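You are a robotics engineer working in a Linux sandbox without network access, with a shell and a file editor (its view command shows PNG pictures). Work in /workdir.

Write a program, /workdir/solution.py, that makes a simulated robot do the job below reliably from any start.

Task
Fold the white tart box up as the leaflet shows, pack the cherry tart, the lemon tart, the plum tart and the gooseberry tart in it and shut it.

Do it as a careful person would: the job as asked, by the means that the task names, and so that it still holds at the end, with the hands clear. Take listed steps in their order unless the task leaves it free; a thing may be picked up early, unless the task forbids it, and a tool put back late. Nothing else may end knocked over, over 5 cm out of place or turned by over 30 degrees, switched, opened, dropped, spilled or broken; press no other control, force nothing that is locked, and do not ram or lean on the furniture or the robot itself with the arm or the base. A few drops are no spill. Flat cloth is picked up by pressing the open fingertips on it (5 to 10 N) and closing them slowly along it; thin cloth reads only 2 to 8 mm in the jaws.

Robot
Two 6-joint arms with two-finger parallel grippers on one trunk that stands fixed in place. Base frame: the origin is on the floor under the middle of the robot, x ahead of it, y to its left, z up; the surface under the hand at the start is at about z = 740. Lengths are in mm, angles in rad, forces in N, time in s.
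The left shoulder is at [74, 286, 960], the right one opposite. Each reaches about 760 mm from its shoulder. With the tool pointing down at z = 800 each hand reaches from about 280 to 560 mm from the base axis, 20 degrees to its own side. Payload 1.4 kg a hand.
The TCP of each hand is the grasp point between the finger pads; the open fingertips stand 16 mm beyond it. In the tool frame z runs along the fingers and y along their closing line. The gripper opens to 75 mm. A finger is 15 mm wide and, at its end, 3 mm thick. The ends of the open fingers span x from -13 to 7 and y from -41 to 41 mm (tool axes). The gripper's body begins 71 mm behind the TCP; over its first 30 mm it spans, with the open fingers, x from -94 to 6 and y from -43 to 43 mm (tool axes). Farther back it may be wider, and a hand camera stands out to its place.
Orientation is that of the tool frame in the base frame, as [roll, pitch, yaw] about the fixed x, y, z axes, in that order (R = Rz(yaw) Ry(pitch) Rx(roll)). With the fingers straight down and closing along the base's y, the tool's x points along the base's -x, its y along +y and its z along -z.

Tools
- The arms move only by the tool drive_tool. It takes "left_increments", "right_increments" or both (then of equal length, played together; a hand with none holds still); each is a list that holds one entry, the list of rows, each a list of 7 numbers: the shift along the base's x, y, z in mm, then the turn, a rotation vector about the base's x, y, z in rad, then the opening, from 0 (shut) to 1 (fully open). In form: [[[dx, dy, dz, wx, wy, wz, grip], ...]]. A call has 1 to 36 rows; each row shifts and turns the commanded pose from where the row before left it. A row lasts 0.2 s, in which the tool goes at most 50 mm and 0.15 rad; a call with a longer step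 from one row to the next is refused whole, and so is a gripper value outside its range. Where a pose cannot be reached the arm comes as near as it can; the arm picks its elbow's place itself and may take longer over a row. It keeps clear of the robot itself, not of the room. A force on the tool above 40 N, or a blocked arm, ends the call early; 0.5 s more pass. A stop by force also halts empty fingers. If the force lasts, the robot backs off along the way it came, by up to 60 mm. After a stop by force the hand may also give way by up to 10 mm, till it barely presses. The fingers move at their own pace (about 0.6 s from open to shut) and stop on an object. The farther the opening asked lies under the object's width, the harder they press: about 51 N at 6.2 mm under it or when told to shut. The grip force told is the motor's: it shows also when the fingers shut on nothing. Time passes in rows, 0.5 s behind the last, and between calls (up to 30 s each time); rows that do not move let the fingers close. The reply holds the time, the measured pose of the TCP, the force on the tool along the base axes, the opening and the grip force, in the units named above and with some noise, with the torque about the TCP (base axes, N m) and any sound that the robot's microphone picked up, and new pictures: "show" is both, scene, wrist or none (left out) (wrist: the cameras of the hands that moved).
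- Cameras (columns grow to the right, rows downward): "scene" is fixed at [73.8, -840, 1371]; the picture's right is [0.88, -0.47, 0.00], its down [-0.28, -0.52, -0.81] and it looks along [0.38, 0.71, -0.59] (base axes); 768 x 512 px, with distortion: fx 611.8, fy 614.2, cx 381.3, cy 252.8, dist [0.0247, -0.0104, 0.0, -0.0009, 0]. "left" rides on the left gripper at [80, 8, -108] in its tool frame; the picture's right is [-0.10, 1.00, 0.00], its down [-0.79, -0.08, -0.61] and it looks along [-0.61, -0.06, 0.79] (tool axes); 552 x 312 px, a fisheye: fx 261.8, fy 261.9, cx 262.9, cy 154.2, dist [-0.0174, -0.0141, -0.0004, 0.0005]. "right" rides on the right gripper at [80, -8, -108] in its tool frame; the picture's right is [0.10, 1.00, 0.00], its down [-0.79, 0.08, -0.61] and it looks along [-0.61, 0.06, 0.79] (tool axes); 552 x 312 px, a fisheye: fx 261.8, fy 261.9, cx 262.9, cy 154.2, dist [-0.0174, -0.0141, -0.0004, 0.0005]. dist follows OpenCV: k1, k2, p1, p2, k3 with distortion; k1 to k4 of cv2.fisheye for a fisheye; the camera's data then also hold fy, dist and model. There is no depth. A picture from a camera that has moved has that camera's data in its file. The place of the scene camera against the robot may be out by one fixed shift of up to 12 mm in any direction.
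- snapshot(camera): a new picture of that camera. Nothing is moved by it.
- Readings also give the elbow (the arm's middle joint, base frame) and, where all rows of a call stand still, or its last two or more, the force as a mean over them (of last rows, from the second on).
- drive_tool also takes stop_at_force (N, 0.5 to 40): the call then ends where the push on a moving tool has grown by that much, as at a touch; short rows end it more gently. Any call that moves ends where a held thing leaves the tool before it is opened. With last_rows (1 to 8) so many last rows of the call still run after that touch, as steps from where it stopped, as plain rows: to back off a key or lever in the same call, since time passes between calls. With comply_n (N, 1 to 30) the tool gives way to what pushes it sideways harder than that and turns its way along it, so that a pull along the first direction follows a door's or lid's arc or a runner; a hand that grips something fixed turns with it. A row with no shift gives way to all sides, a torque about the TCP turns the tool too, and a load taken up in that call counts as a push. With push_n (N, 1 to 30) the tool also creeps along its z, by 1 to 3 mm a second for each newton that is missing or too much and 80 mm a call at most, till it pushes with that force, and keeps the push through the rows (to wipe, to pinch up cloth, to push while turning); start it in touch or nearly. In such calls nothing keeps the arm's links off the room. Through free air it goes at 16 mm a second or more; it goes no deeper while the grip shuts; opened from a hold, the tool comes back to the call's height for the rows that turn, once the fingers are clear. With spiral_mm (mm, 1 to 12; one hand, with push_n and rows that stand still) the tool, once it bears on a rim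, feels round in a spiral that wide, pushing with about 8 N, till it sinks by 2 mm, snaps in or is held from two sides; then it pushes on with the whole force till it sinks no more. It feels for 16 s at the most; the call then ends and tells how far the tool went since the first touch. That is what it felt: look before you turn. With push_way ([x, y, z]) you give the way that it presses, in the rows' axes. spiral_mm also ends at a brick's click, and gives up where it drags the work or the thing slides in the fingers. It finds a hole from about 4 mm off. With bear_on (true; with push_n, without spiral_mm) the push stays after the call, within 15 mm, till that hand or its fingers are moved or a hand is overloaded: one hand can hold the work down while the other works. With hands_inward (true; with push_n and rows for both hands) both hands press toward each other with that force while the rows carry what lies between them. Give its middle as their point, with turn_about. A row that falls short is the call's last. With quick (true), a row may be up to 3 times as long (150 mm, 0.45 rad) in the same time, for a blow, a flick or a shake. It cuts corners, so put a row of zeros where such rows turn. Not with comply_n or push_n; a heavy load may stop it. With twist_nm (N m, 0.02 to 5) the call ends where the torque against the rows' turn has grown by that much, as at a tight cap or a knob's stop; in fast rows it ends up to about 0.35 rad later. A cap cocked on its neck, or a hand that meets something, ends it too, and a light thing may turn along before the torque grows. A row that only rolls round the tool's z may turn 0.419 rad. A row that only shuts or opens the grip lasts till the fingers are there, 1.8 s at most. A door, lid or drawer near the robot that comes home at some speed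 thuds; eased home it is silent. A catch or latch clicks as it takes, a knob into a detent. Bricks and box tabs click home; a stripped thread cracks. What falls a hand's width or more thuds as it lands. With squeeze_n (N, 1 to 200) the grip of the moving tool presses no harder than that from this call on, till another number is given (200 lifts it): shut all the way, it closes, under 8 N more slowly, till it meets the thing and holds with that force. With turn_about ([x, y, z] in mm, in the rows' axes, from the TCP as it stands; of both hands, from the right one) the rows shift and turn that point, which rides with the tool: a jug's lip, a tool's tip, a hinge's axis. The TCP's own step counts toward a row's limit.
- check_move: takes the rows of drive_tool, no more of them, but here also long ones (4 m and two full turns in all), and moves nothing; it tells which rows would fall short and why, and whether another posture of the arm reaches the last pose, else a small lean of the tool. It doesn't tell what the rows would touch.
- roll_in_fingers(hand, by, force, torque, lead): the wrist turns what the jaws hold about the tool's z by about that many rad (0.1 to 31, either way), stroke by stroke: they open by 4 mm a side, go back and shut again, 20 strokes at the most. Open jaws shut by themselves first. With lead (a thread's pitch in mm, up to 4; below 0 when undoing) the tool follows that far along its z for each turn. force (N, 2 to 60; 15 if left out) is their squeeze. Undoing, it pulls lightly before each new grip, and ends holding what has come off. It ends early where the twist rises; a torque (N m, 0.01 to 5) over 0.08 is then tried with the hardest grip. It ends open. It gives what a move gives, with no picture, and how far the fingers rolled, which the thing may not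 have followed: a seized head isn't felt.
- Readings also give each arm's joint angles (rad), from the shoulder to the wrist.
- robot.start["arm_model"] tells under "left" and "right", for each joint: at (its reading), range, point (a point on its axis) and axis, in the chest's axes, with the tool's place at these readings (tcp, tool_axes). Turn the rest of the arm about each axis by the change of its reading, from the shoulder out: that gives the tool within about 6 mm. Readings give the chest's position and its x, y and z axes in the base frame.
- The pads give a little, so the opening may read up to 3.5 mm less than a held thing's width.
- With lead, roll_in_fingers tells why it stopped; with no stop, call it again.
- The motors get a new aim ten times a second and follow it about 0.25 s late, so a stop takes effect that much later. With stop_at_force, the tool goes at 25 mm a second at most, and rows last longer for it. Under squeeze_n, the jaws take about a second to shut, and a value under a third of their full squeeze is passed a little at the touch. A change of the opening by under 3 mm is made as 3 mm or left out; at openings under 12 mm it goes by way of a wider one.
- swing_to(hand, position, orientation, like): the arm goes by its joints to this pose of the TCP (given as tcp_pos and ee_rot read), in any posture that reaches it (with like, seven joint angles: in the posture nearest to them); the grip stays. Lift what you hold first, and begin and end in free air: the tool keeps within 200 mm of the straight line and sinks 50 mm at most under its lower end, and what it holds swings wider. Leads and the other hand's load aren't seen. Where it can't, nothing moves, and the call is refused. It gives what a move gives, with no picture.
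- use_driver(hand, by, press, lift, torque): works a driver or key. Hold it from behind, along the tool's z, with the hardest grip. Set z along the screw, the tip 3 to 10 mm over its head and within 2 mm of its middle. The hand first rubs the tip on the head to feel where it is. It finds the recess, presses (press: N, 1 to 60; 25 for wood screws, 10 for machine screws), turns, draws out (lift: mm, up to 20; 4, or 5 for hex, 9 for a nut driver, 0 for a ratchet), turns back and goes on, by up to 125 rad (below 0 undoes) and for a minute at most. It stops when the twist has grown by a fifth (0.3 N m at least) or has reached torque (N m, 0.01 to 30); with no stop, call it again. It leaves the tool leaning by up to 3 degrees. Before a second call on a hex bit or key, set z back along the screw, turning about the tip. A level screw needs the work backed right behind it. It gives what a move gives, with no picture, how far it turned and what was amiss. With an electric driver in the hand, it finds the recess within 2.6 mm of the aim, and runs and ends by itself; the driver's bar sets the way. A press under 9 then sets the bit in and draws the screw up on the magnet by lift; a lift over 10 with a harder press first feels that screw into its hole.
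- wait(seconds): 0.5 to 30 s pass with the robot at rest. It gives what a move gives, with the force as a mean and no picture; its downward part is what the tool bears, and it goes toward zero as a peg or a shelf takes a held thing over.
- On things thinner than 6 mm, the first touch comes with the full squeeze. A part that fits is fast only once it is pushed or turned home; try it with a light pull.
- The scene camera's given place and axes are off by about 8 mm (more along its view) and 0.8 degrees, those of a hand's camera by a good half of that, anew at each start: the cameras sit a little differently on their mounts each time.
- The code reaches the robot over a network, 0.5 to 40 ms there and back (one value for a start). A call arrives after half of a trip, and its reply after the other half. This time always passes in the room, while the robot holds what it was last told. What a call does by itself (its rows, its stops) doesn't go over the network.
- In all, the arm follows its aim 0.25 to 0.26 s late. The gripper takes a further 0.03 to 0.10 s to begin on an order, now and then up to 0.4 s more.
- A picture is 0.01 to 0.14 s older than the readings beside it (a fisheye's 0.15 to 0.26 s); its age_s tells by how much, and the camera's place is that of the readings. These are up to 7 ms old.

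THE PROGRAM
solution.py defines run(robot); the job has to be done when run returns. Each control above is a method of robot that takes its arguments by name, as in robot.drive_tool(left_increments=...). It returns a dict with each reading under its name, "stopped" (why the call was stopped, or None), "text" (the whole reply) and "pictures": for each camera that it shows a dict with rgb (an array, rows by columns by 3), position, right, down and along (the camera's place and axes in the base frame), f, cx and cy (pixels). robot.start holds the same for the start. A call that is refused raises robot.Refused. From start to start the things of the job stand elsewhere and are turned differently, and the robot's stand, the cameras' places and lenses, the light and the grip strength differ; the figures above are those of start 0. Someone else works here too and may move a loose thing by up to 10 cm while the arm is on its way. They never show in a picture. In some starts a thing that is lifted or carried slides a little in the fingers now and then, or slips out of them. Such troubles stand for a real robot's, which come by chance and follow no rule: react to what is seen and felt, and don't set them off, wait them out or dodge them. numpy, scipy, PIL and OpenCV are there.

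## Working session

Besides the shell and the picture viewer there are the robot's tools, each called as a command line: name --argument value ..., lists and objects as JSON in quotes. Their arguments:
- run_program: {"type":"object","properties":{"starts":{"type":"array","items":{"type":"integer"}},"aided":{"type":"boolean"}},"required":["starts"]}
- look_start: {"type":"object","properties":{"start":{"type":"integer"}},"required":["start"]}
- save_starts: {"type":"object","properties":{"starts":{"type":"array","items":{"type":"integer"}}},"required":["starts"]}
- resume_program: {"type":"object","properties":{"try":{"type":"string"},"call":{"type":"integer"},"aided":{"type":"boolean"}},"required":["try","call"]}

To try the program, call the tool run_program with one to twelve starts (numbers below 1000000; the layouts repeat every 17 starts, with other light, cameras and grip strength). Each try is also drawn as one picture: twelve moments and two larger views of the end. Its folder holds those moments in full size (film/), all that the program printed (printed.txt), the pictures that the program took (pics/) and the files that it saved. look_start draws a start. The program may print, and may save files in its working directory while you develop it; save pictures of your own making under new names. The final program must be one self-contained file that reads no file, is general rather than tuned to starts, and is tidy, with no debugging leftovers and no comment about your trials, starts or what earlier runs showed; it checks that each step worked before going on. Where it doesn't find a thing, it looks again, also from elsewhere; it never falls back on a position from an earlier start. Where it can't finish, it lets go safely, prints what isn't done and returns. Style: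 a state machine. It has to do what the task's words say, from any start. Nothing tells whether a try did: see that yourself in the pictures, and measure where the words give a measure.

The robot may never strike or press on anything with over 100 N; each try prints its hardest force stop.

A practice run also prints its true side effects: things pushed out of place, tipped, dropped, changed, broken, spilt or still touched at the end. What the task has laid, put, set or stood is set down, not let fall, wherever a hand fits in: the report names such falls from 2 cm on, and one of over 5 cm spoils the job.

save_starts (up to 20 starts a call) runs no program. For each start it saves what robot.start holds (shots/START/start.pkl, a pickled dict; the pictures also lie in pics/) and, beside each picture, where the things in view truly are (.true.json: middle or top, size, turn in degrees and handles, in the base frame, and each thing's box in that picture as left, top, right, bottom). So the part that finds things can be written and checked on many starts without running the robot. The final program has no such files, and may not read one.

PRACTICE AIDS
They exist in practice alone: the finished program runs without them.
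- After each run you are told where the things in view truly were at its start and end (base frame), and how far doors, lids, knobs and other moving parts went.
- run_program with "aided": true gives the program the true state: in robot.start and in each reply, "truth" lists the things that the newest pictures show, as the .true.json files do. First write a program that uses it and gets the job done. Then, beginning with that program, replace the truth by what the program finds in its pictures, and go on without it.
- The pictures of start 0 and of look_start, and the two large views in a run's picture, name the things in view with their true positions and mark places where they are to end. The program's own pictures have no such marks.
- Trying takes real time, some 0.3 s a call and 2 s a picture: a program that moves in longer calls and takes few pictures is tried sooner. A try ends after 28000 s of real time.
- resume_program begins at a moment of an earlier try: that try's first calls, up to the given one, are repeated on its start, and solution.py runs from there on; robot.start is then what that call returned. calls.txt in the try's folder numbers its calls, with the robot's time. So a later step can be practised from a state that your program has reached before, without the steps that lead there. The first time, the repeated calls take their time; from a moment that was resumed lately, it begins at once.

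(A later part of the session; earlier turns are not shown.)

View /workdir/w/m.png

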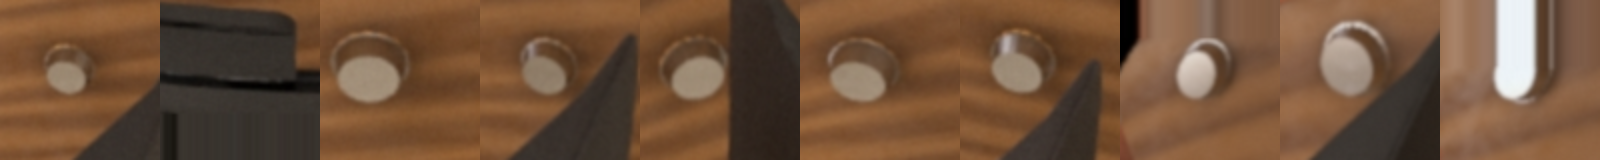

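```bash
cd /workdir/w; wc src/*.py; cat src/a_arm.py src/b_table.py
```

```text
   225   1352   9285 src/a_arm.py
   495   3393  25905 src/b_see.py
    95    613   4946 src/b_table.py
   121    642   5534 src/c_move.py
   448   3197  22533 src/d_plan.py
   207   1205  10180 src/e_job.py
   494   2511  23688 src/f_steps.py
  2085  12913 102071 total
"""Folds the white tart box, packs the four tarts in it and shuts it.

Lengths are in mm, forces in N, joint angles in rad; tool and fold angles are in degrees.
"""
import contextlib
import copy
import functools
import itertools
from collections import Counter, namedtuple

import cv2
import numpy as np
from scipy.spatial.distance import cdist
from scipy.spatial.transform import Rotation

X, Y, Z = np.eye(3)
TABLE = 740.0
HANDS = ('left', 'right')


class Trouble(Exception):
    """The job cannot go on."""


class Upset(Exception):
    """Things are not as the step in hand took them to be."""


# ---------------------------------------------------------------- geometry

def vec(*v):
    return np.array(v, float)


def unit(v):
    return v / (np.linalg.norm(v, axis=-1, keepdims=True) + 1e-12)


def sin(deg):
    return np.sin(np.radians(deg))


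def cos(deg):
    return np.cos(np.radians(deg))


def rot(w):
    return cv2.Rodrigues(np.array(w, float))[0]


def turn(axis, deg):
    return rot(axis * np.radians(deg))


def rotvec(R):
    return Rotation.from_matrix(R).as_rotvec()


def ori(yaw=0, pitch=0, roll=0):
    """Tool axes: fingers down and camera toward -x at zero; pitch leans the hand to the camera's side."""
    return turn(Z, yaw) @ turn(X, roll) @ turn(Y, 180 - pitch)


def other(hand):
    return HANDS[hand == 'left']


# ---------------------------------------------------------------- the arms

JOINTS = [0, 1, 3, 4, 5, 6]
SERVO = vec(80, 80, 80, 10, 10, 10) * 1000
FLEX = vec(0.05, 0.05, 0.12, 0.07, 0.07, 0.1) / SERVO
FRICTION = vec(3.5, 12, 7.5, 6.5, 7.5, 5.5) / 1000
LEVER = vec(1.5, 2, 1.5, 1, 1, 0.5)
SHOULDER, UPPER, FORE, WRIST, ELBOW_SET = 20.0, 264.0, 252.24, 74.0, 0.2402
WRIST_IN_TOOL = vec(-44.05, 0, -166.3)
OPEN = 75.0
TIP = vec(0, 0, 16)
PALM = vec(-94, 0, -62)

# Spheres that wrap a hand and forearm: link, centre, radius, and the way they ride with the fingers.
HULL = np.array(
    [(0, x, s * y, z, r, s * ride) for s in (-1, 1) for x, y, z, r, ride in (
        (-3, 2, 10, 7, 1), (-7, 6, -18, 11, 1), (-5, 14, -46, 12, 1), (-35, 8, -42, 12, 1),
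        (-90, 25, -62, 7, -1), (2, 33, -76, 6, 1), (-50, 44, -86, 8, 0), (-92, 33, -82, 9, 0))]
    + [(0, -44, 0, -100, 28, 0), (0, -43, 0, -159, 32, 0), (0, 88, 0, -124, 15, 0), (0, 40, 0, -125, 9, 0),
       (1, 72, 0, 0, 32, 0), (1, 13, 0, 4, 31, 0), (2, 0, 8, 8, 48, 0), (2, 0, 70, 50, 31, 0),
       (3, 0, 9, -14, 49, 0), (3, 0, 0, -95, 32, 0), (3, 0, 0, -170, 30, 0)])
HULL_LINK, HULL_RADIUS = HULL[:, 0].astype(int), HULL[:, 4]

Way = namedtuple('Way', 'at R opening force point', defaults=(np.zeros(3), TIP))
Way.__doc__ = 'The tool with axes R, its own spot `point` at `at`, exerting `force` there.'


class Arm:
    """One arm: its kinematics, what is known of its errors, and what it was last told."""

    def __init__(self, name, start):
        self.name = name
        self.side = 1 if name == 'left' else -1
        self.root = vec(60, 300 * self.side, 960)
        self.limits = np.array(start['arm_model'][name]['range'])[JOINTS]
        self.errors = np.zeros(18)
        self.holding = None
        self.read(start)
        self.let_go()

    def read(self, reply):
        self.q = np.array(reply[self.name + '_joint angles'])[JOINTS]
        self.tcp = np.array(reply[self.name + '_tcp_pos'])
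        self.axes = Rotation.from_euler('xyz', reply[self.name + '_ee_rot']).as_matrix()
        self.opening = reply[self.name + '_opening']

    def let_go(self):
        """Takes the present readings as the command, as the robot does after a stop."""
        self.command = self.tcp, self.axes
        self.aim = self.q.copy()
        self.lead = np.zeros(6)
        self.torque = np.zeros(6)
        self.force = np.zeros(3)
        self.asked = min(self.opening, OPEN)

    @property
    def offset(self):
        return self.errors[:6] + self.errors[6:12]

    def true_joints(self):
        return self.q + self.offset - FLEX * self.torque

    def told(self, q, torque):
        """The joint angles to ask for, so that the joints stand at q under these torques."""
        return q - self.offset + (FLEX + 1 / SERVO) * torque

    def forward(self, q):
        """The TCP, the tool's axes, and a point on and the direction of each joint's axis."""
        s = self.side
        out = vec(np.cos(q[0]), -s * np.sin(q[0]), 0)
        across = vec(-out[1], out[0], 0)
        link = lambda a: np.sin(a) * out + np.cos(a) * Z
        shoulder = self.root + SHOULDER * out
        elbow = shoulder + UPPER * link(q[1])
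        cuff = elbow + FORE * link(q[1] + q[2] - ELBOW_SET)
        lean = q[1] + q[2] + q[3]
        wrist = cuff + WRIST * link(lean)
        n = link(lean + np.pi / 2)
        z = np.sin(q[4]) * link(lean) - s * np.cos(q[4]) * across
        m = np.cos(q[4]) * s * link(lean) + np.sin(q[4]) * across
        c6, s6 = np.cos(q[5]), s * np.sin(q[5])
        R = np.array([c6 * n - s6 * m, s6 * n + c6 * m, z]).T
        return (wrist - R @ WRIST_IN_TOOL, R, np.array([self.root, shoulder, elbow, cuff, wrist, wrist]),
                np.array([-s * Z, across, across, across, -s * n, -s * z]))

    def inverse(self, tcp, R):
        """The joint angles for a pose, and the reach that is left over."""
        s = self.side
        w = tcp + R @ WRIST_IN_TOOL - self.root
        a = np.arctan2(w[1], w[0])
        out, across, z = vec(np.cos(a), np.sin(a), 0), vec(-np.sin(a), np.cos(a), 0), R[:, 2]
        lean = np.arctan2(z @ out, z[2]) % (2 * np.pi)
        n = np.cos(lean) * out - np.sin(lean) * Z
        r, h = w @ out - SHOULDER - WRIST * np.sin(lean), w[2] - WRIST * np.cos(lean)
        d = np.hypot(r, h)
        bend = np.arccos(np.clip((d * d - UPPER ** 2 - FORE ** 2) / (2 * UPPER * FORE), -1, 1))
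        up = np.arctan2(r, h) - np.arctan2(FORE * np.sin(bend), UPPER + FORE * np.cos(bend))
        q = vec(-s * a, up, bend + ELBOW_SET, lean - up - bend - ELBOW_SET,
                np.arccos(np.clip(-s * z @ across, -1, 1)), s * np.arctan2(n @ R[:, 1], n @ R[:, 0]))
        return q, UPPER + FORE - d

    def solve(self, way):
        """True joint angles and joint torques for a way point, and how far it is from being out of reach."""
        q, spare = self.inverse(way.at - way.R @ way.point, way.R)
        torque = np.zeros(6)
        if np.any(way.force):
            _, _, points, axes = self.forward(q)
            torque = np.cross(axes, way.at - points) @ way.force
        told = self.told(q, torque)
        low, high = np.minimum(told, q - self.offset + 0.03), np.maximum(told, q - self.offset - 0.03)
        room = min((low - self.limits[:, 0]).min(), (self.limits[:, 1] - high).min(), low[2] - ELBOW_SET - 0.2)
        return q, torque, min(200 * room + min(spare, 0), 100 * (0.52 - np.linalg.norm(torque / SERVO * LEVER)))

    def links(self, q):
        """Origins and axes of the tool, the wrist, the cuff and the forearm."""
        tcp, R, points, axes = self.forward(q)
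        pairs = ((self.side * axes[4], R[:, 2]), (axes[3], unit(points[4] - points[3])),
                 (axes[3], unit(points[3] - points[2])))
        return points[[0, 4, 3, 3]] + np.outer([1, 0, 0, 0], tcp - points[0]), \
            np.array([R] + [np.array([x, np.cross(z, x), z]).T for x, z in pairs])

    def hull(self, q, opening):
        origins, frames = self.links(q)
        centres = HULL[:, 1:4] + np.outer(HULL[:, 5], Y) * opening / 2
        return origins[HULL_LINK] + np.einsum('nij,nj->ni', frames[HULL_LINK], centres)

    def here(self, point=TIP):
        """The way point that the arm is holding."""
        tcp, R = self.forward(self.aim + self.offset)[:2]
        return Way(tcp + R @ point, R, self.asked, self.force, point)

    def shortfall(self, way):
        """How far the tool is from a way point, and the further force that would take it there."""
        tcp, R, points, axes = self.forward(self.true_joints())
        miss = way.at - tcp - R @ way.point
        J = np.cross(axes, way.at - points)
        return miss, np.linalg.solve(J.T @ (J * (FLEX + 1 / SERVO)[:, None]), miss)

    def row(self, way):
        """The drive row that takes the arm on to a way point, with friction and give allowed for."""
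        q, self.torque, _ = self.solve(way)
        aim = q - self.offset
        self.lead = np.clip(self.lead + 8 * (aim - self.aim), -FRICTION, FRICTION)
        self.aim, self.force, self.asked = aim, way.force, way.opening
        tcp, R = self.forward(self.told(q, self.torque) + self.lead)[:2]
        row = [*(tcp - self.command[0]), *rotvec(R @ self.command[1].T), 0 if self.holding else np.clip(way.opening / OPEN, 0, 1)]
        self.command = tcp, R
        return np.array(row)

    def correct(self):
        """Makes up for what the joints fell short of their aim in free air; gives the miss at the fingertips."""
        miss = self.aim - self.q
        wrong = np.abs(miss) > 0.0015
        overshot = np.where(miss * self.lead < 0, 0.4 * miss.clip(-0.008, 0.008), 0)
        self.command = self.forward(self.aim + self.lead - (miss - overshot) * wrong)[:2]
        self.lead = np.where(wrong, np.sign(miss) * FRICTION, self.lead)
        (a, A), (b, B) = self.forward(self.aim)[:2], self.forward(self.q)[:2]
        return np.linalg.norm(a - b + (A - B) @ TIP)


# ---------------------------------------------------------------- the table and the tarts

# Tints are the logarithms of red over green and of green over blue. These are taken from the table's wood.
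PASTRY = vec(0.01, 0.2)
FILLINGS = {'cherry': vec(1.2, -0.3), 'lemon': vec(-0.15, 1.0), 'plum': vec(0.45, -0.75), 'gooseberry': vec(-0.43, 0.72)}
TART_RADIUS, TART_HEIGHT, FILLING_HEIGHT = 26.5, 20.0, 17.5
CELL = 6.0


def grid(xs, ys, z):
    return np.dstack([*np.meshgrid(xs, ys, indexing='ij'), np.full((len(xs), len(ys)), z)])


def ring(inner, outer, step):
    side = np.arange(-round(30 / step), round(30 / step) + 1) * step
    r = np.hypot(side, side[:, None])
    weight = np.clip((np.minimum(r - inner, outer - r)) / step + 0.5, 0, 1)
    return np.float32(weight / weight.sum())


class Table:
    """What the cameras have shown of the table: bare wood, white things beside the carton, and the tarts' feet."""

    def __init__(self, box):
        self.box = box
        self.cells = grid(np.arange(170, 830, CELL), np.arange(-660, 661, CELL), TABLE)
        self.seen, self.bare, self.white = np.zeros((3, *self.cells.shape[:2]), bool)
        self.wood = {}
        self.tarts, self.packed = {}, {}

    def in_slots(self):
        return {name: self.box.at(spot) for name, spot in self.packed.items()}

    def feet(self):
        """The feet of all tarts whose place is known, loose or packed."""
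        return {**self.tarts, **self.in_slots()}

    def tint(self, hand, view):
        if hand not in self.wood:
            self.wood[hand] = np.median(view.tint[(view.card < 0.05) & (view.hidden == 0)], 0)
        return view.tint - self.wood[hand]

    def pixels(self, hand, view, spots):
        axes, eye = self.box.camera(hand)
        return view.project((spots - eye) @ axes)

    def chart(self, hand, view):
        pixels, tint = self.pixels(hand, view, self.cells), self.tint(hand, view)
        clear = view.sample(view.hidden, pixels, 1) < 0.1
        red, yellow = (view.sample(cv2.blur(tint[..., k], (3, 3)), pixels) for k in (0, 1))
        carton = np.zeros(clear.shape, np.uint8)
        for outline in self.box.outlines():
            cv2.fillConvexPoly(carton, np.int32((outline - self.cells[0, 0])[:, 1::-1] / CELL + 0.5), 1)
        clear &= cv2.dilate(carton, np.ones((7, 7))) == 0
        self.seen |= clear
        self.bare |= clear & (np.abs(red - 0.8 * yellow) < 0.2) & (red + yellow > -0.4)
        self.white |= cv2.morphologyEx(np.uint8(clear & (view.sample(view.card, pixels) > 0.7)),
                                       cv2.MORPH_OPEN, np.ones((3, 3))) > 0

    def near_edge(self):
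        middle = np.abs(self.cells[0, :, 1]) < 420
        seen, bare = self.seen[:, middle].sum(1), self.bare[:, middle].sum(1)
        x = self.cells[:, 0, 0]
        return x[(bare < 0.5 * seen) & (seen > 25) & (x < 420)].max(initial=x[0])

    def from_leaflet(self, spots):
        """How far spots are from the leaflet, which leans back from its foot."""
        foot = self.white & ~self.bare & (self.cells[..., 0] > 450) & (np.abs(self.cells[..., 1]) < 450)
        away = cv2.distanceTransform(np.uint8(~foot), cv2.DIST_L2, 5) * CELL
        below = (spots - self.cells[0, 0]) @ np.array([[0, 1], [1, 0], [0, -0.4]]) / CELL
        return View.sample(away, below.reshape(1, -1, 2), 500).reshape(spots.shape[:-1])

    def free_spots(self, margin):
        bare = cv2.morphologyEx(np.uint8(self.bare), cv2.MORPH_CLOSE, np.ones((11, 11))) & ~self.white
        bare[self.cells[..., 0] <= self.near_edge()] = 0
        return self.cells[cv2.distanceTransform(np.pad(bare, 1), cv2.DIST_L2, 5)[1:-1, 1:-1] * CELL > margin]

    def match(self, hand, view, name, around, reach):
        """The foot of the best likeness of a tart within reach of a place and at its height, and how good it is."""
        step = 1.5 if reach < 200 else 2.5
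        side = np.arange(-reach - 30, reach + 31, step)
        spots = grid(around[0] + side, around[1] + side, around[2] + FILLING_HEIGHT)
        pixels, tint = self.pixels(hand, view, spots), self.tint(hand, view) - PASTRY
        colour = FILLINGS[name] - PASTRY
        along, aside = (tint @ (c / (colour @ colour)) for c in (colour, colour[::-1] * (1, -1)))
        nearest = tint @ unit(colour) >= np.max([tint @ unit(c - PASTRY) for c in FILLINGS.values()], 0)
        filling = view.sample(nearest * np.clip((along - 1.2 * np.abs(aside) - 0.15) / 0.45, 0, 1), pixels)
        pastry = view.sample((np.abs(tint[..., 0]) < 0.25) & (tint[..., 1] > -0.3), pixels)
        mean = lambda image, *radii: cv2.filter2D(image, -1, ring(*radii, step), borderType=cv2.BORDER_CONSTANT)
        score = ((mean(filling, 11, 20) - mean(filling, 20.5, 29) - 0.3 * mean(filling, -9, 4))
                 * (2 * mean(pastry, 21.5, 25)).clip(0, 1))
        best = np.unravel_index(np.argmax(score), score.shape)
        return spots[best] - FILLING_HEIGHT * Z, score[best]
```

```bash
cd /workdir/w; cat src/f_steps.py
```

```text
# ---------------------------------------------------------------- the steps

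TART_SQUEEZE = 4
LOCKED = {'front': (90, 2), 'rim': (81, 2), 'inner': (99, 2), 'near side': (89, 2), 'far side': (89, 2),
          'near front ear': (90, 2), 'far front ear': (90, 2)}
SPRUNG = [{'front': (front, 6), 'rim': (rim, 3), 'inner': (inner, 6)}
          for front in (18, 34, 52) for rim, inner in ((3, 33), (5, 58), (36, 72))]


class Folder(Worker):
    """The steps of the job. Each makes one attempt, and tells whether the step is seen to be done."""

    def __init__(self, robot):
        super().__init__(robot)
        self.goal = None
        self.bite, self.bitten, self.topped_up = None, Counter(), Counter()
        self.presses = 0
        self.grasp_pitch = 0

    def find_things(self):
        box = self.box
        self.survey(200, 44)
        for hand, v in (('right', -150), ('left', 20)):
            self.park(other(hand))
            for yaw, height in ((25, 110), (-15, 60)):
                way = Way(box.at(-30, v, height), box.R @ ori(yaw * self.arms[hand].side, 10), OPEN)
                self.go({hand: self.above(hand, way, height)})
                box.see_carton(hand, self.view(hand))
        self.find_tarts(chart=True)
        self.goal = min((vec(x, y, TABLE) for x in range(369, 403, 11) for y in range(-25, 36, 15)), key=self.drawback)
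        return True

    def sweep(self, goal):
        """The carton's edges on its way to a place, where it stands square to the robot."""
        box = self.box
        return np.array([box.moved(k * (goal - box.origin), -k * box.yaw).marks() for k in np.linspace(0, 1, 12)])

    def in_the_way(self, goal):
        sweep = self.sweep(goal)
        away = lambda foot: np.linalg.norm(sweep - foot, axis=2).min(1) - TART_RADIUS
        return [name for name, foot in self.table.tarts.items()
                if not self.in_carton(foot) and (away(foot)[-1] < 30 or away(foot)[2:].min() < 8)]

    def drawback(self, goal):
        """What speaks against working at a place: the arms' reach, the table's edge, the leaflet and the tarts."""
        return (abs(goal[0] - 380) / 15 + abs(goal[1] - 5) / 30 + max(0, self.table.near_edge() + 80 - goal[0]) / 5
                + max(0, 50 - self.table.from_leaflet(self.sweep(goal)[-1]).min()) / 8 + len(self.in_the_way(goal)))

    def misplaced(self):
        off = np.linalg.norm((self.goal - self.box.origin)[:2]) + 2.5 * abs(self.box.yaw)
        return off > (8 if self.cramped else 42) or bool(self.cramped and self.in_the_way(self.goal))

    def move_carton(self):
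        """Sets aside a tart that is in the way or, once none is, slides the carton to its place."""
        box = self.box
        for name in self.in_the_way(self.goal)[:1]:
            return self.move_tart(name, self.asides)
        plan = self.choose(carries(box, self.goal))
        hand = plan.hand
        self.park(other(hand))
        self.go({hand: plan.hover})
        self.look(hand)
        plan = Carry(box, self.goal, *plan.variant)
        self.follow({hand: [plan.hover, blend(plan.near, plan.hover, 0.6)]})
        self.settle({hand: plan.near})
        self.follow({hand: plan.take + plan.work}, step=10, twist=0.04, squeeze_n=28)
        self.settle({hand: plan.work[-1]})
        self.follow({hand: plan.leave}, step=15, squeeze_n=200)
        box.origin, box.R = self.goal + (box.origin[2] - TABLE) * Z, turn(Z, -box.yaw) @ box.R
        box.loosen(shift=8, yaw=4, folds=1)
        self.cramped = False
        self.look(hand)

    def crease(self, names, wanted):
        """Bites a panel over, unless it already stands up by itself.

        A bite that gains nothing gives way to another, and a panel that stays just short is let be in the end.
        """
        box, plan = self.box, self.bite
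        plan = Bite(box, plan.name, *plan.variant) if plan and plan.name in names else None
        fresh = lambda plan: self.bitten[plan.attempt] < 3
        if not plan or self.room(plan) < 12 or not fresh(plan):
            plan = self.choose(filter(fresh, group) for group in bites(box, [plan.name] if plan else names))
        self.bite, name, hand = plan, plan.name, plan.hand
        self.park(other(hand))
        self.go({hand: plan.hover})
        self.look(hand)
        start = reach_and_bend(box, name)[1]
        if start > wanted - 2 * self.topped_up[name, wanted]:
            return True
        plan = Bite(box, name, *plan.variant)
        if self.room(plan) < 0:
            return False
        self.bitten[plan.attempt] += 1
        self.topped_up[name, wanted] += start > wanted - 8
        self.follow({hand: [plan.hover]})
        self.settle({hand: plan.near})
        bent = self.follow({hand: plan.land}, step=8) and self.follow({hand: plan.work}, step=8, squeeze_n=plan.squeeze)
        if bent and (plan.reached > 120 or name == 'rim'):
            self.robot.wait(seconds=25)
        if not (bent and self.follow({hand: plan.leave}, step=10, squeeze_n=200)):
            self.back_off({hand: plan.leave[-1]})
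        box.loosen(shift=5, yaw=2, folds=0.5)
        rest = max(start, rest_angle(plan.reached))
        if name == 'rim':
            box.expect('rim', 0.1 * rest, 3)
            box.expect('inner', 0.9 * rest, 8, (-3, 0.9 * rest + 18))
        else:
            box.expect(name, rest, 10, (max(start - 6, 0), rest + 18))
        return False

    def raise_side(self, name):
        return self.box[name] > 78 and not self.box.ranges or self.crease([name], 78)

    @contextlib.contextmanager
    def team_up(self, helpers, groups):
        """One hand presses the carton down, and the other comes to where its work begins."""
        box, (hold, plan) = self.box, self.choose_pair(helpers, groups)
        self.park(plan.hand)
        self.go({hold.hand: hold.hover})
        self.look(hold.hand)
        hold, stood = type(hold)(box, *hold.variant), {name: box[name] for name in hold.touched}
        self.follow({hold.hand: [hold.hover, blend(hold.near, hold.hover, 0.55)]})
        self.settle({hold.hand: hold.near})
        self.follow({hold.hand: hold.take}, step=6, twist=0.05, squeeze_n=28)
        for name in stood:
            box.expect(name, 90, 2)
        try:
            self.go({plan.hand: plan.hover})
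            yield hold, plan
        finally:
            self.follow({hold.hand: hold.leave}, step=15, squeeze_n=200)
            box.loosen(shift=3, yaw=1.5, folds=1)
            for name, angle in stood.items():
                box.expect(name, angle, 3)

    def fold_ear(self, name):
        box = self.box
        if box[name] > 80 and not box.ranges:
            return True
        places = {'left': (40, 112, 170), 'right': (-40, -120, -230)}
        with self.team_up(lambda hand: holds(box, hand, places[hand]), ear_twists(box, name)) as (_, plan):
            hand = plan.hand
            self.look(hand)
            plan = EarTwist(box, name, *plan.variant)
            self.follow({hand: [plan.hover, plan.near._replace(at=plan.near.at + 30 * Z)]})
            self.settle({hand: plan.near})
            self.follow({hand: plan.take + plan.work}, step=10, squeeze_n=28)
            self.robot.wait(seconds=20)
            self.follow({hand: plan.leave}, step=12, squeeze_n=200)
        box.expect(name, 85, 10, (0, 110))
        self.look(hand)
        self.topped_up[name] += 1
        return box[name] > 83 - 3 * self.topped_up[name]

    def lift(self, wall, places):
        """Raises a wall by a panel that hangs on it, and holds it there till its crease has set."""
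        box = self.box
        with self.team_up(lambda hand: holds(box, hand, places, 15), lifts(box, wall)) as (_, plan):
            hand = plan.hand
            self.look(hand)
            plan = Lift(box, wall, *plan.variant)
            self.follow({hand: [plan.hover, blend(plan.near, plan.hover, 0.55)]})
            self.settle({hand: plan.near})
            self.follow({hand: plan.take + plan.work}, step=10, squeeze_n=28)
            self.robot.wait(seconds=15)
            self.follow({hand: plan.leave}, step=12, squeeze_n=200)
        return plan

    def raise_front(self):
        box = self.box
        if box['front'] < 20:
            rest, inner = self.lift('front', (-30, -50)).rest, box['inner']
            box.guesses = [{'front': (front, 4), 'rim': (box['rim'], 2), 'inner': (bent, 6)} for front, bent in (
                (rest, min(inner, 0.4 * inner + 32)), (rest / 2, inner), (box['front'], inner))]
            self.view_front()
        return box['front'] >= 20

    def view_front(self):
        """Looks at the front wall from outside and above, where its three folds can be told apart."""
        box = self.box
        self.park('right')
        self.go({'left': self.above('left', Way(box.at(-50, 185, 0), box.R @ turn(X, -42) @ ori(0, -5), OPEN), 100)})
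        self.look('left')

    def crease_back(self):
        box = self.box
        if box['back'] < 10:
            plan = self.lift('back', (20, 35))
            wing = plan.variant[0]
            box.expect('back', plan.rest, 8, (0, 48))
            box.expect(wing, box[wing], 8, (box[wing] - 24, box[wing] + 9))
            self.look(plan.hand)
        return box['back'] >= 10

    def lock_front(self):
        """The side that leans out more is held upright, which gives the front wall a firm stop."""
        box = self.box
        if self.locked():
            return True
        sides = [name for name in SIDES if box[name] < min(box[side] for side in SIDES) + 1.5]
        with self.team_up(lambda hand: braces(box, sides, hand), wall_rolls(box)) as (brace, plan):
            hand = plan.hand
            self.look(hand)
            plan = WallRoll(box, *plan.variant)
            if not (self.roll_wall(plan) and self.follow({brace.hand: [brace.ease]}) and self.press_tabs(plan)):
                self.back_off({hand: plan.leave[-1]})
        if self.clicks > 1:
            box.guesses = [LOCKED]
            self.look(hand)
        else:
            box.guesses = [LOCKED] + SPRUNG
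            self.view_front()
        return self.locked()

    def locked(self):
        """The front wall stands by itself, and its tabs have clicked or will go no deeper."""
        return self.box['front'] > 80 and (self.clicks > 1 or self.presses > 2)

    def roll_wall(self, plan):
        """Rolls the inner wall down and pinches it, again and again until the hand has sunk right over the wall."""
        hand = plan.hand
        if plan.stand:
            self.clicks = self.presses = 0
        self.follow({hand: [plan.hover._replace(opening=45)] * 2})
        self.settle({hand: plan.near})
        going = self.push_along(hand, plan.stand, 12, squeeze_n=28)
        for first in (0, 1, 1, 1):
            going = going and self.push_along(hand, plan.roll[first:], 18) and self.insist({hand: plan.pinch}, step=8, squeeze_n=28)
            if self.arms[hand].shortfall(plan.pinch[0])[0][2] > -9:
                break
        return going

    def press_tabs(self, plan):
        """Presses on the rim while the jaws ease their hold on the walls, until both tabs have clicked."""
        hand = plan.hand
        self.presses += 1
        going = self.insist({hand: plan.tilt}, step=8, twist=0.06)
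        for way in plan.press:
            if going and self.clicks < 2:
                going = self.insist({hand: [way] * 5})
        return going and self.insist({hand: plan.tilt[:1]}) and self.insist({hand: plan.leave}, step=12, squeeze_n=200)

    def raise_lid(self):
        box = self.box
        if box['back'] > 34:
            return True
        leaning = lambda hand: [hold for hold in holds(box, hand, (45,), 15) if abs(hold.variant[4]) > 20]
        with self.team_up(leaning, lid_pushes(box, False)) as (_, plan):
            plan = LidPush(box, False, *plan.variant)
            self.follow({plan.hand: [plan.hover, plan.near] + plan.work + [plan.home]}, step=12)
            self.robot.wait(seconds=25)
            self.follow({plan.hand: plan.leave}, step=15)
        box.guesses = [{'back': (back, 7), 'lid': (15, 8)} for back in (44, 54, 32, 18)]
        self.park(plan.hand)
        self.view_inside()
        return box['back'] > 34

    def view_inside(self):
        self.park('right')
        self.go({'left': self.above('left', Way(self.box.at(10, 30, 0), self.box.R @ ori(-60, 0), OPEN), 135)})
        self.count_packed('left', self.look('left'))

    def asides(self, name, arm, pitch):
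        """Ways to set a tart down on bare table, off the carton's path and apart from the other tarts."""
        foot, spots = self.table.tarts[name], self.table.free_spots(50)[::7]
        others = [at for key, at in self.table.tarts.items() if key != name] + [arm.root]
        spots = spots[(cdist(spots, self.sweep(self.goal)[:, ::4].reshape(-1, 3)).min(1) > TART_RADIUS + 55)
                      & (cdist(spots, others).min(1) > 105)]
        reach = np.linalg.norm((spots - arm.root)[:, :2], axis=1)
        cost = np.linalg.norm(spots - foot, axis=1) + 2 * np.maximum(np.abs(reach - 400 - 1.5 * pitch) - 50, 0)
        return [plan for spot in spots[np.argsort(cost)[:30:6]] for plan in grasps(spot, name, arm, pitch, OPEN, (0,))]

    def slots(self, name, arm, pitch):
        """Ways to set a tart down in a slot that no other tart is in."""
        others = [foot for key, foot in self.table.feet().items() if key != name] + [arm.root]
        feet = [foot for foot in map(self.box.at, SLOTS) if cdist([foot], others).min() > 2 * TART_RADIUS + 1]
        return [plan for foot in feet for plan in boxed_grasps(self.box, foot, name, arm, pitch)]

    def tart_moves(self, name, places):
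        """Pairs of a grasp and a way to set the tart down, with the hand as upright as its reach allows.

        A tart that takes a very slanted hand is only brought nearer.
        """
        foot = self.table.tarts[name]
        arm = self.arms['left' if foot[1] > self.box.origin[1] else 'right']
        for pitch in (5, 18, -12, 30, 40, 50, 58):
            takes = self.ranked(boxed_grasps(self.box, foot, name, arm, pitch) if self.in_carton(foot)
                                else grasps(foot, name, arm, pitch, OPEN))
            puts = self.ranked((places if pitch < 45 else self.asides)(name, arm, pitch)) if takes else []
            yield [(min(takes[0][0], room), (takes[0][1], put)) for room, put in puts[:1]]

    def move_tart(self, name, places):
        take, put = self.accept(self.tart_moves(name, places), 14)
        hand, arm, tarts = take.hand, self.arms[take.hand], self.table.tarts
        self.park(other(hand))
        self.go({hand: take.hover})
        if self.spot_tart(hand, name) > 25:
            return
        take = Grasp(tarts[name], *take.variant)
        self.settle({hand: take.near})
        if take.variant[3] < 35 and self.spot_tart(hand, name) > 12:
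            return
        take = Grasp(tarts[name], *take.variant)
        self.follow({hand: [take.near]})
        self.settle({hand: take.down})
        arm.holding, self.grasp_pitch = name, take.variant[3]
        self.follow({hand: [take.down] * 12}, squeeze_n=TART_SQUEEZE)
        del tarts[name]
        self.follow({hand: [take.near]}, step=12)
        self.check_grip(arm)
        self.set_down(put)

    def check_grip(self, arm):
        if not 36 < arm.opening < 60:
            arm.holding = None
            self.follow({arm.name: [arm.here()._replace(opening=OPEN)] * 4}, squeeze_n=200)
            raise Upset

    def set_down(self, put):
        box, name, hand, arm = self.box, put.tart, put.hand, self.arms[put.hand]
        boxed, spot = self.in_carton(put.foot), (put.foot - box.origin) @ box.R
        self.park(other(hand))
        self.go({hand: put.hover})
        self.check_grip(arm)
        view = self.look(hand) if boxed else self.view(hand)
        put = Grasp(box.at(spot) if boxed else put.foot, *put.variant, self.grip_point(hand, view))
        self.follow({hand: [put.hover]})
        self.settle({hand: put.near})
        self.check_grip(arm)
        self.settle({hand: put.down._replace(at=put.down.at + 6 * Z)})
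        self.follow({hand: [put.down] * 3}, step=3)
        if np.linalg.norm(arm.shortfall(put.down)[0]) > 12:
            raise Upset
        arm.holding = None
        self.follow({hand: [put.down] * 4})
        self.follow({hand: [put.near, put.hover]}, step=15, squeeze_n=200)
        self.table.tarts[name] = put.foot
        if boxed:
            self.view_inside()
        else:
            self.spot_tart(hand, name)

    def grip_point(self, hand, view):
        """Where the middle of the held tart's top is in the tool's frame."""
        arm = self.arms[hand]
        tcp, R = arm.forward(arm.true_joints())[:2]
        foot, score = self.table.match(hand, view, arm.holding, tcp + R @ GRIP - TART_HEIGHT * Z, 24)
        slid = (foot + TART_HEIGHT * Z - tcp) @ R - GRIP
        return GRIP + unit(slid) * max(0, np.linalg.norm(slid) - 4) * (score > 0.5)

    def pack(self):
        """Packs one more tart: first one that stands askew in the carton, then the farthest."""
        tarts = self.table.tarts
        if tarts:
            reach = lambda foot: min(np.linalg.norm(foot - arm.root) for arm in self.arms.values())
            self.move_tart(max(tarts, key=lambda name: (self.in_carton(tarts[name]), reach(tarts[name]))), self.slots)
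        return len(self.table.packed) == len(FILLINGS)

    def shut(self):
        box = self.box
        if box['lid'] > 74:
            return True
        stop, push = self.choose_pair(lambda hand: stops(box, hand), lid_pushes(box, True))
        tuck = self.choose(tucks(box))
        self.go({stop.hand: stop.hover})
        self.look(stop.hand)
        stop, push, tuck = Stop(box, *stop.variant), LidPush(box, True, *push.variant), Tuck(box, *tuck.variant)
        self.follow({stop.hand: [stop.hover, stop.near]})
        self.settle({stop.hand: stop.press})
        self.go({push.hand: push.hover})
        self.follow({push.hand: [push.near] + push.work[:4]}, step=12)
        self.push_along(push.hand, push.work[4:] + [push.home], 7)
        self.follow({stop.hand: stop.leave}, step=20)
        self.swing({tuck.hand: tuck.hover._replace(at=tuck.hover.at + 50 * box.R @ Y)})
        self.follow({tuck.hand: [tuck.hover]})
        self.settle({tuck.hand: tuck.near})
        for way in tuck.work:
            backing = box.R @ Y * max(0, -way.force @ box.R @ Y - 1)
            self.follow({tuck.hand: [way], push.hand: [push.home._replace(force=backing)]}, step=6)
        self.follow({push.hand: push.leave}, step=15)
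        self.follow({tuck.hand: tuck.leave}, step=12)
        self.follow({h: [self.above(h, a.here(), 230)] for h, a in self.arms.items()})
        box.loosen(shift=6, yaw=2, folds=1)
        box.guesses = [{'back': (87, 2), 'lid': (83, 4), 'flap': (93, 3)}] + [
            {'back': (back, 7), 'lid': (lid, 7), 'flap': (62, 7)} for back, lid in ((50, 30), (50, 45), (62, 45), (75, 60))]
        self.park(push.hand)
        self.go({tuck.hand: self.lookout(tuck.hand, *box.at(0, 70, 0)[:2], -30, 5)})
        self.look(tuck.hand)
        return box['lid'] > 74

    def press_lid(self):
        box = self.box
        plan = self.choose(lid_presses(box))
        self.go({plan.hand: plan.hover})
        self.look(plan.hand)
        if box['back'] + box['lid'] > 177:
            return True
        plan = LidPress(box, *plan.variant)
        self.follow({plan.hand: [plan.hover, plan.near]})
        self.push_along(plan.hand, plan.work, 12)
        self.robot.wait(seconds=25)
        self.follow({plan.hand: plan.leave}, step=12)
        box.loosen(shift=2, yaw=1)
        box.guesses = [{'back': (88, 1.5), 'lid': (lid, 3), 'flap': (180 - lid, 3)} for lid in (84, 89, 94)]
        return False


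# ---------------------------------------------------------------- the state machine

# The main line of states: what each is to do, the step with its arguments, and how often it may be tried.
STATES = [('find the things', Folder.find_things, (), 2),
          ('raise a side', Folder.crease, (SIDES, 50), 18),
          *[('raise the ' + name, Folder.raise_side, (name,), 18) for name in SIDES],
          *[('fold in the ' + name, Folder.fold_ear, (name,), 6) for name in EARS],
          ('crease the inner wall', Folder.crease, (['rim'], 58), 18),
          ('raise the front wall', Folder.raise_front, (), 6),
          ('lock the front wall', Folder.lock_front, (), 6),
          *[('fold the ' + name, Folder.crease, ([name], 83), 18) for name in WINGS],
          ('fold the flap', Folder.crease, (['flap'], 45), 18),
          ('crease the back wall', Folder.crease_back, (), 6),
          ('raise the lid', Folder.raise_lid, (), 5),
          ('pack the tarts', Folder.pack, (), 24),
          ('shut the lid', Folder.shut, (), 6),
          ('press the lid home', Folder.press_lid, (), 6)]
DETOURS = {'find the carton again': 30, 'put the tart down': 8, 'find the tarts': 9, 'bring the carton within reach': 20}


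class Job(Folder):
    """Goes through STATES in their order, by way of a detour whenever the carton or a tart is out of place."""

    def __init__(self, robot):
        super().__init__(robot)
        self.stage = 0
        self.tries = Counter()

    def next_state(self):
        carrying = [arm for arm in self.arms.values() if arm.holding]
        if self.stage and not self.carton_seen:
            return 'find the carton again', Job.survey, (140, 28)
        if carrying:
            return 'put the tart down', Job.put_down, (carrying[0],)
        if self.stage and len(self.table.feet()) < len(FILLINGS):
            return 'find the tarts', Job.seek_tarts, ()
        if 1 < self.stage < len(STATES) - 1 and not self.box.ranges and self.misplaced():
            return 'bring the carton within reach', Job.move_carton, ()
        return STATES[self.stage][:3]

    def seek_tarts(self):
        if self.box['back'] > 34:
            self.view_inside()
        if len(self.table.feet()) < len(FILLINGS):
            self.find_tarts()

    def put_down(self, arm, anywhere=False):
        """Sets down a tart that is still in the hand: in the carton if that can be done, or else on the table."""
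        pitch = self.grasp_pitch
        self.table.tarts[arm.holding] = arm.tcp * (1, 1, 0) + TABLE * Z
        groups = [self.slots, self.asides][anywhere or self.box['back'] < 34 or self.tries['put the tart down'] > 3:]
        put = self.choose(places(arm.holding, arm, pitch) for places in groups)
        del self.table.tarts[arm.holding]
        self.set_down(put)

    def advance(self):
        name, step, arguments = self.next_state()
        self.tries[name] += 1
        if self.tries[name] > DETOURS.get(name, STATES[self.stage][3]):
            raise Trouble('could not ' + name)
        try:
            if step(self, *arguments) and name not in DETOURS:
                self.stage, self.cramped = self.stage + 1, False
        except Upset:
            self.withdraw()
        self.unmoved &= step is Job.survey

    def work(self):
        try:
            while self.stage < len(STATES):
                self.advance()
            print('The box is folded, packed and shut.')
        except (Trouble, self.robot.Refused) as trouble:
            print('Stopped: %s. Not done: %s.' % (trouble, ', '.join(state[0] for state in STATES[self.stage:])))
        self.withdraw()
        for hand, arm in self.arms.items():
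            with contextlib.suppress(Upset):
                if arm.holding:
                    self.put_down(arm, anywhere=True)
            self.park(hand)


def run(robot):
    Job(robot).work()
```

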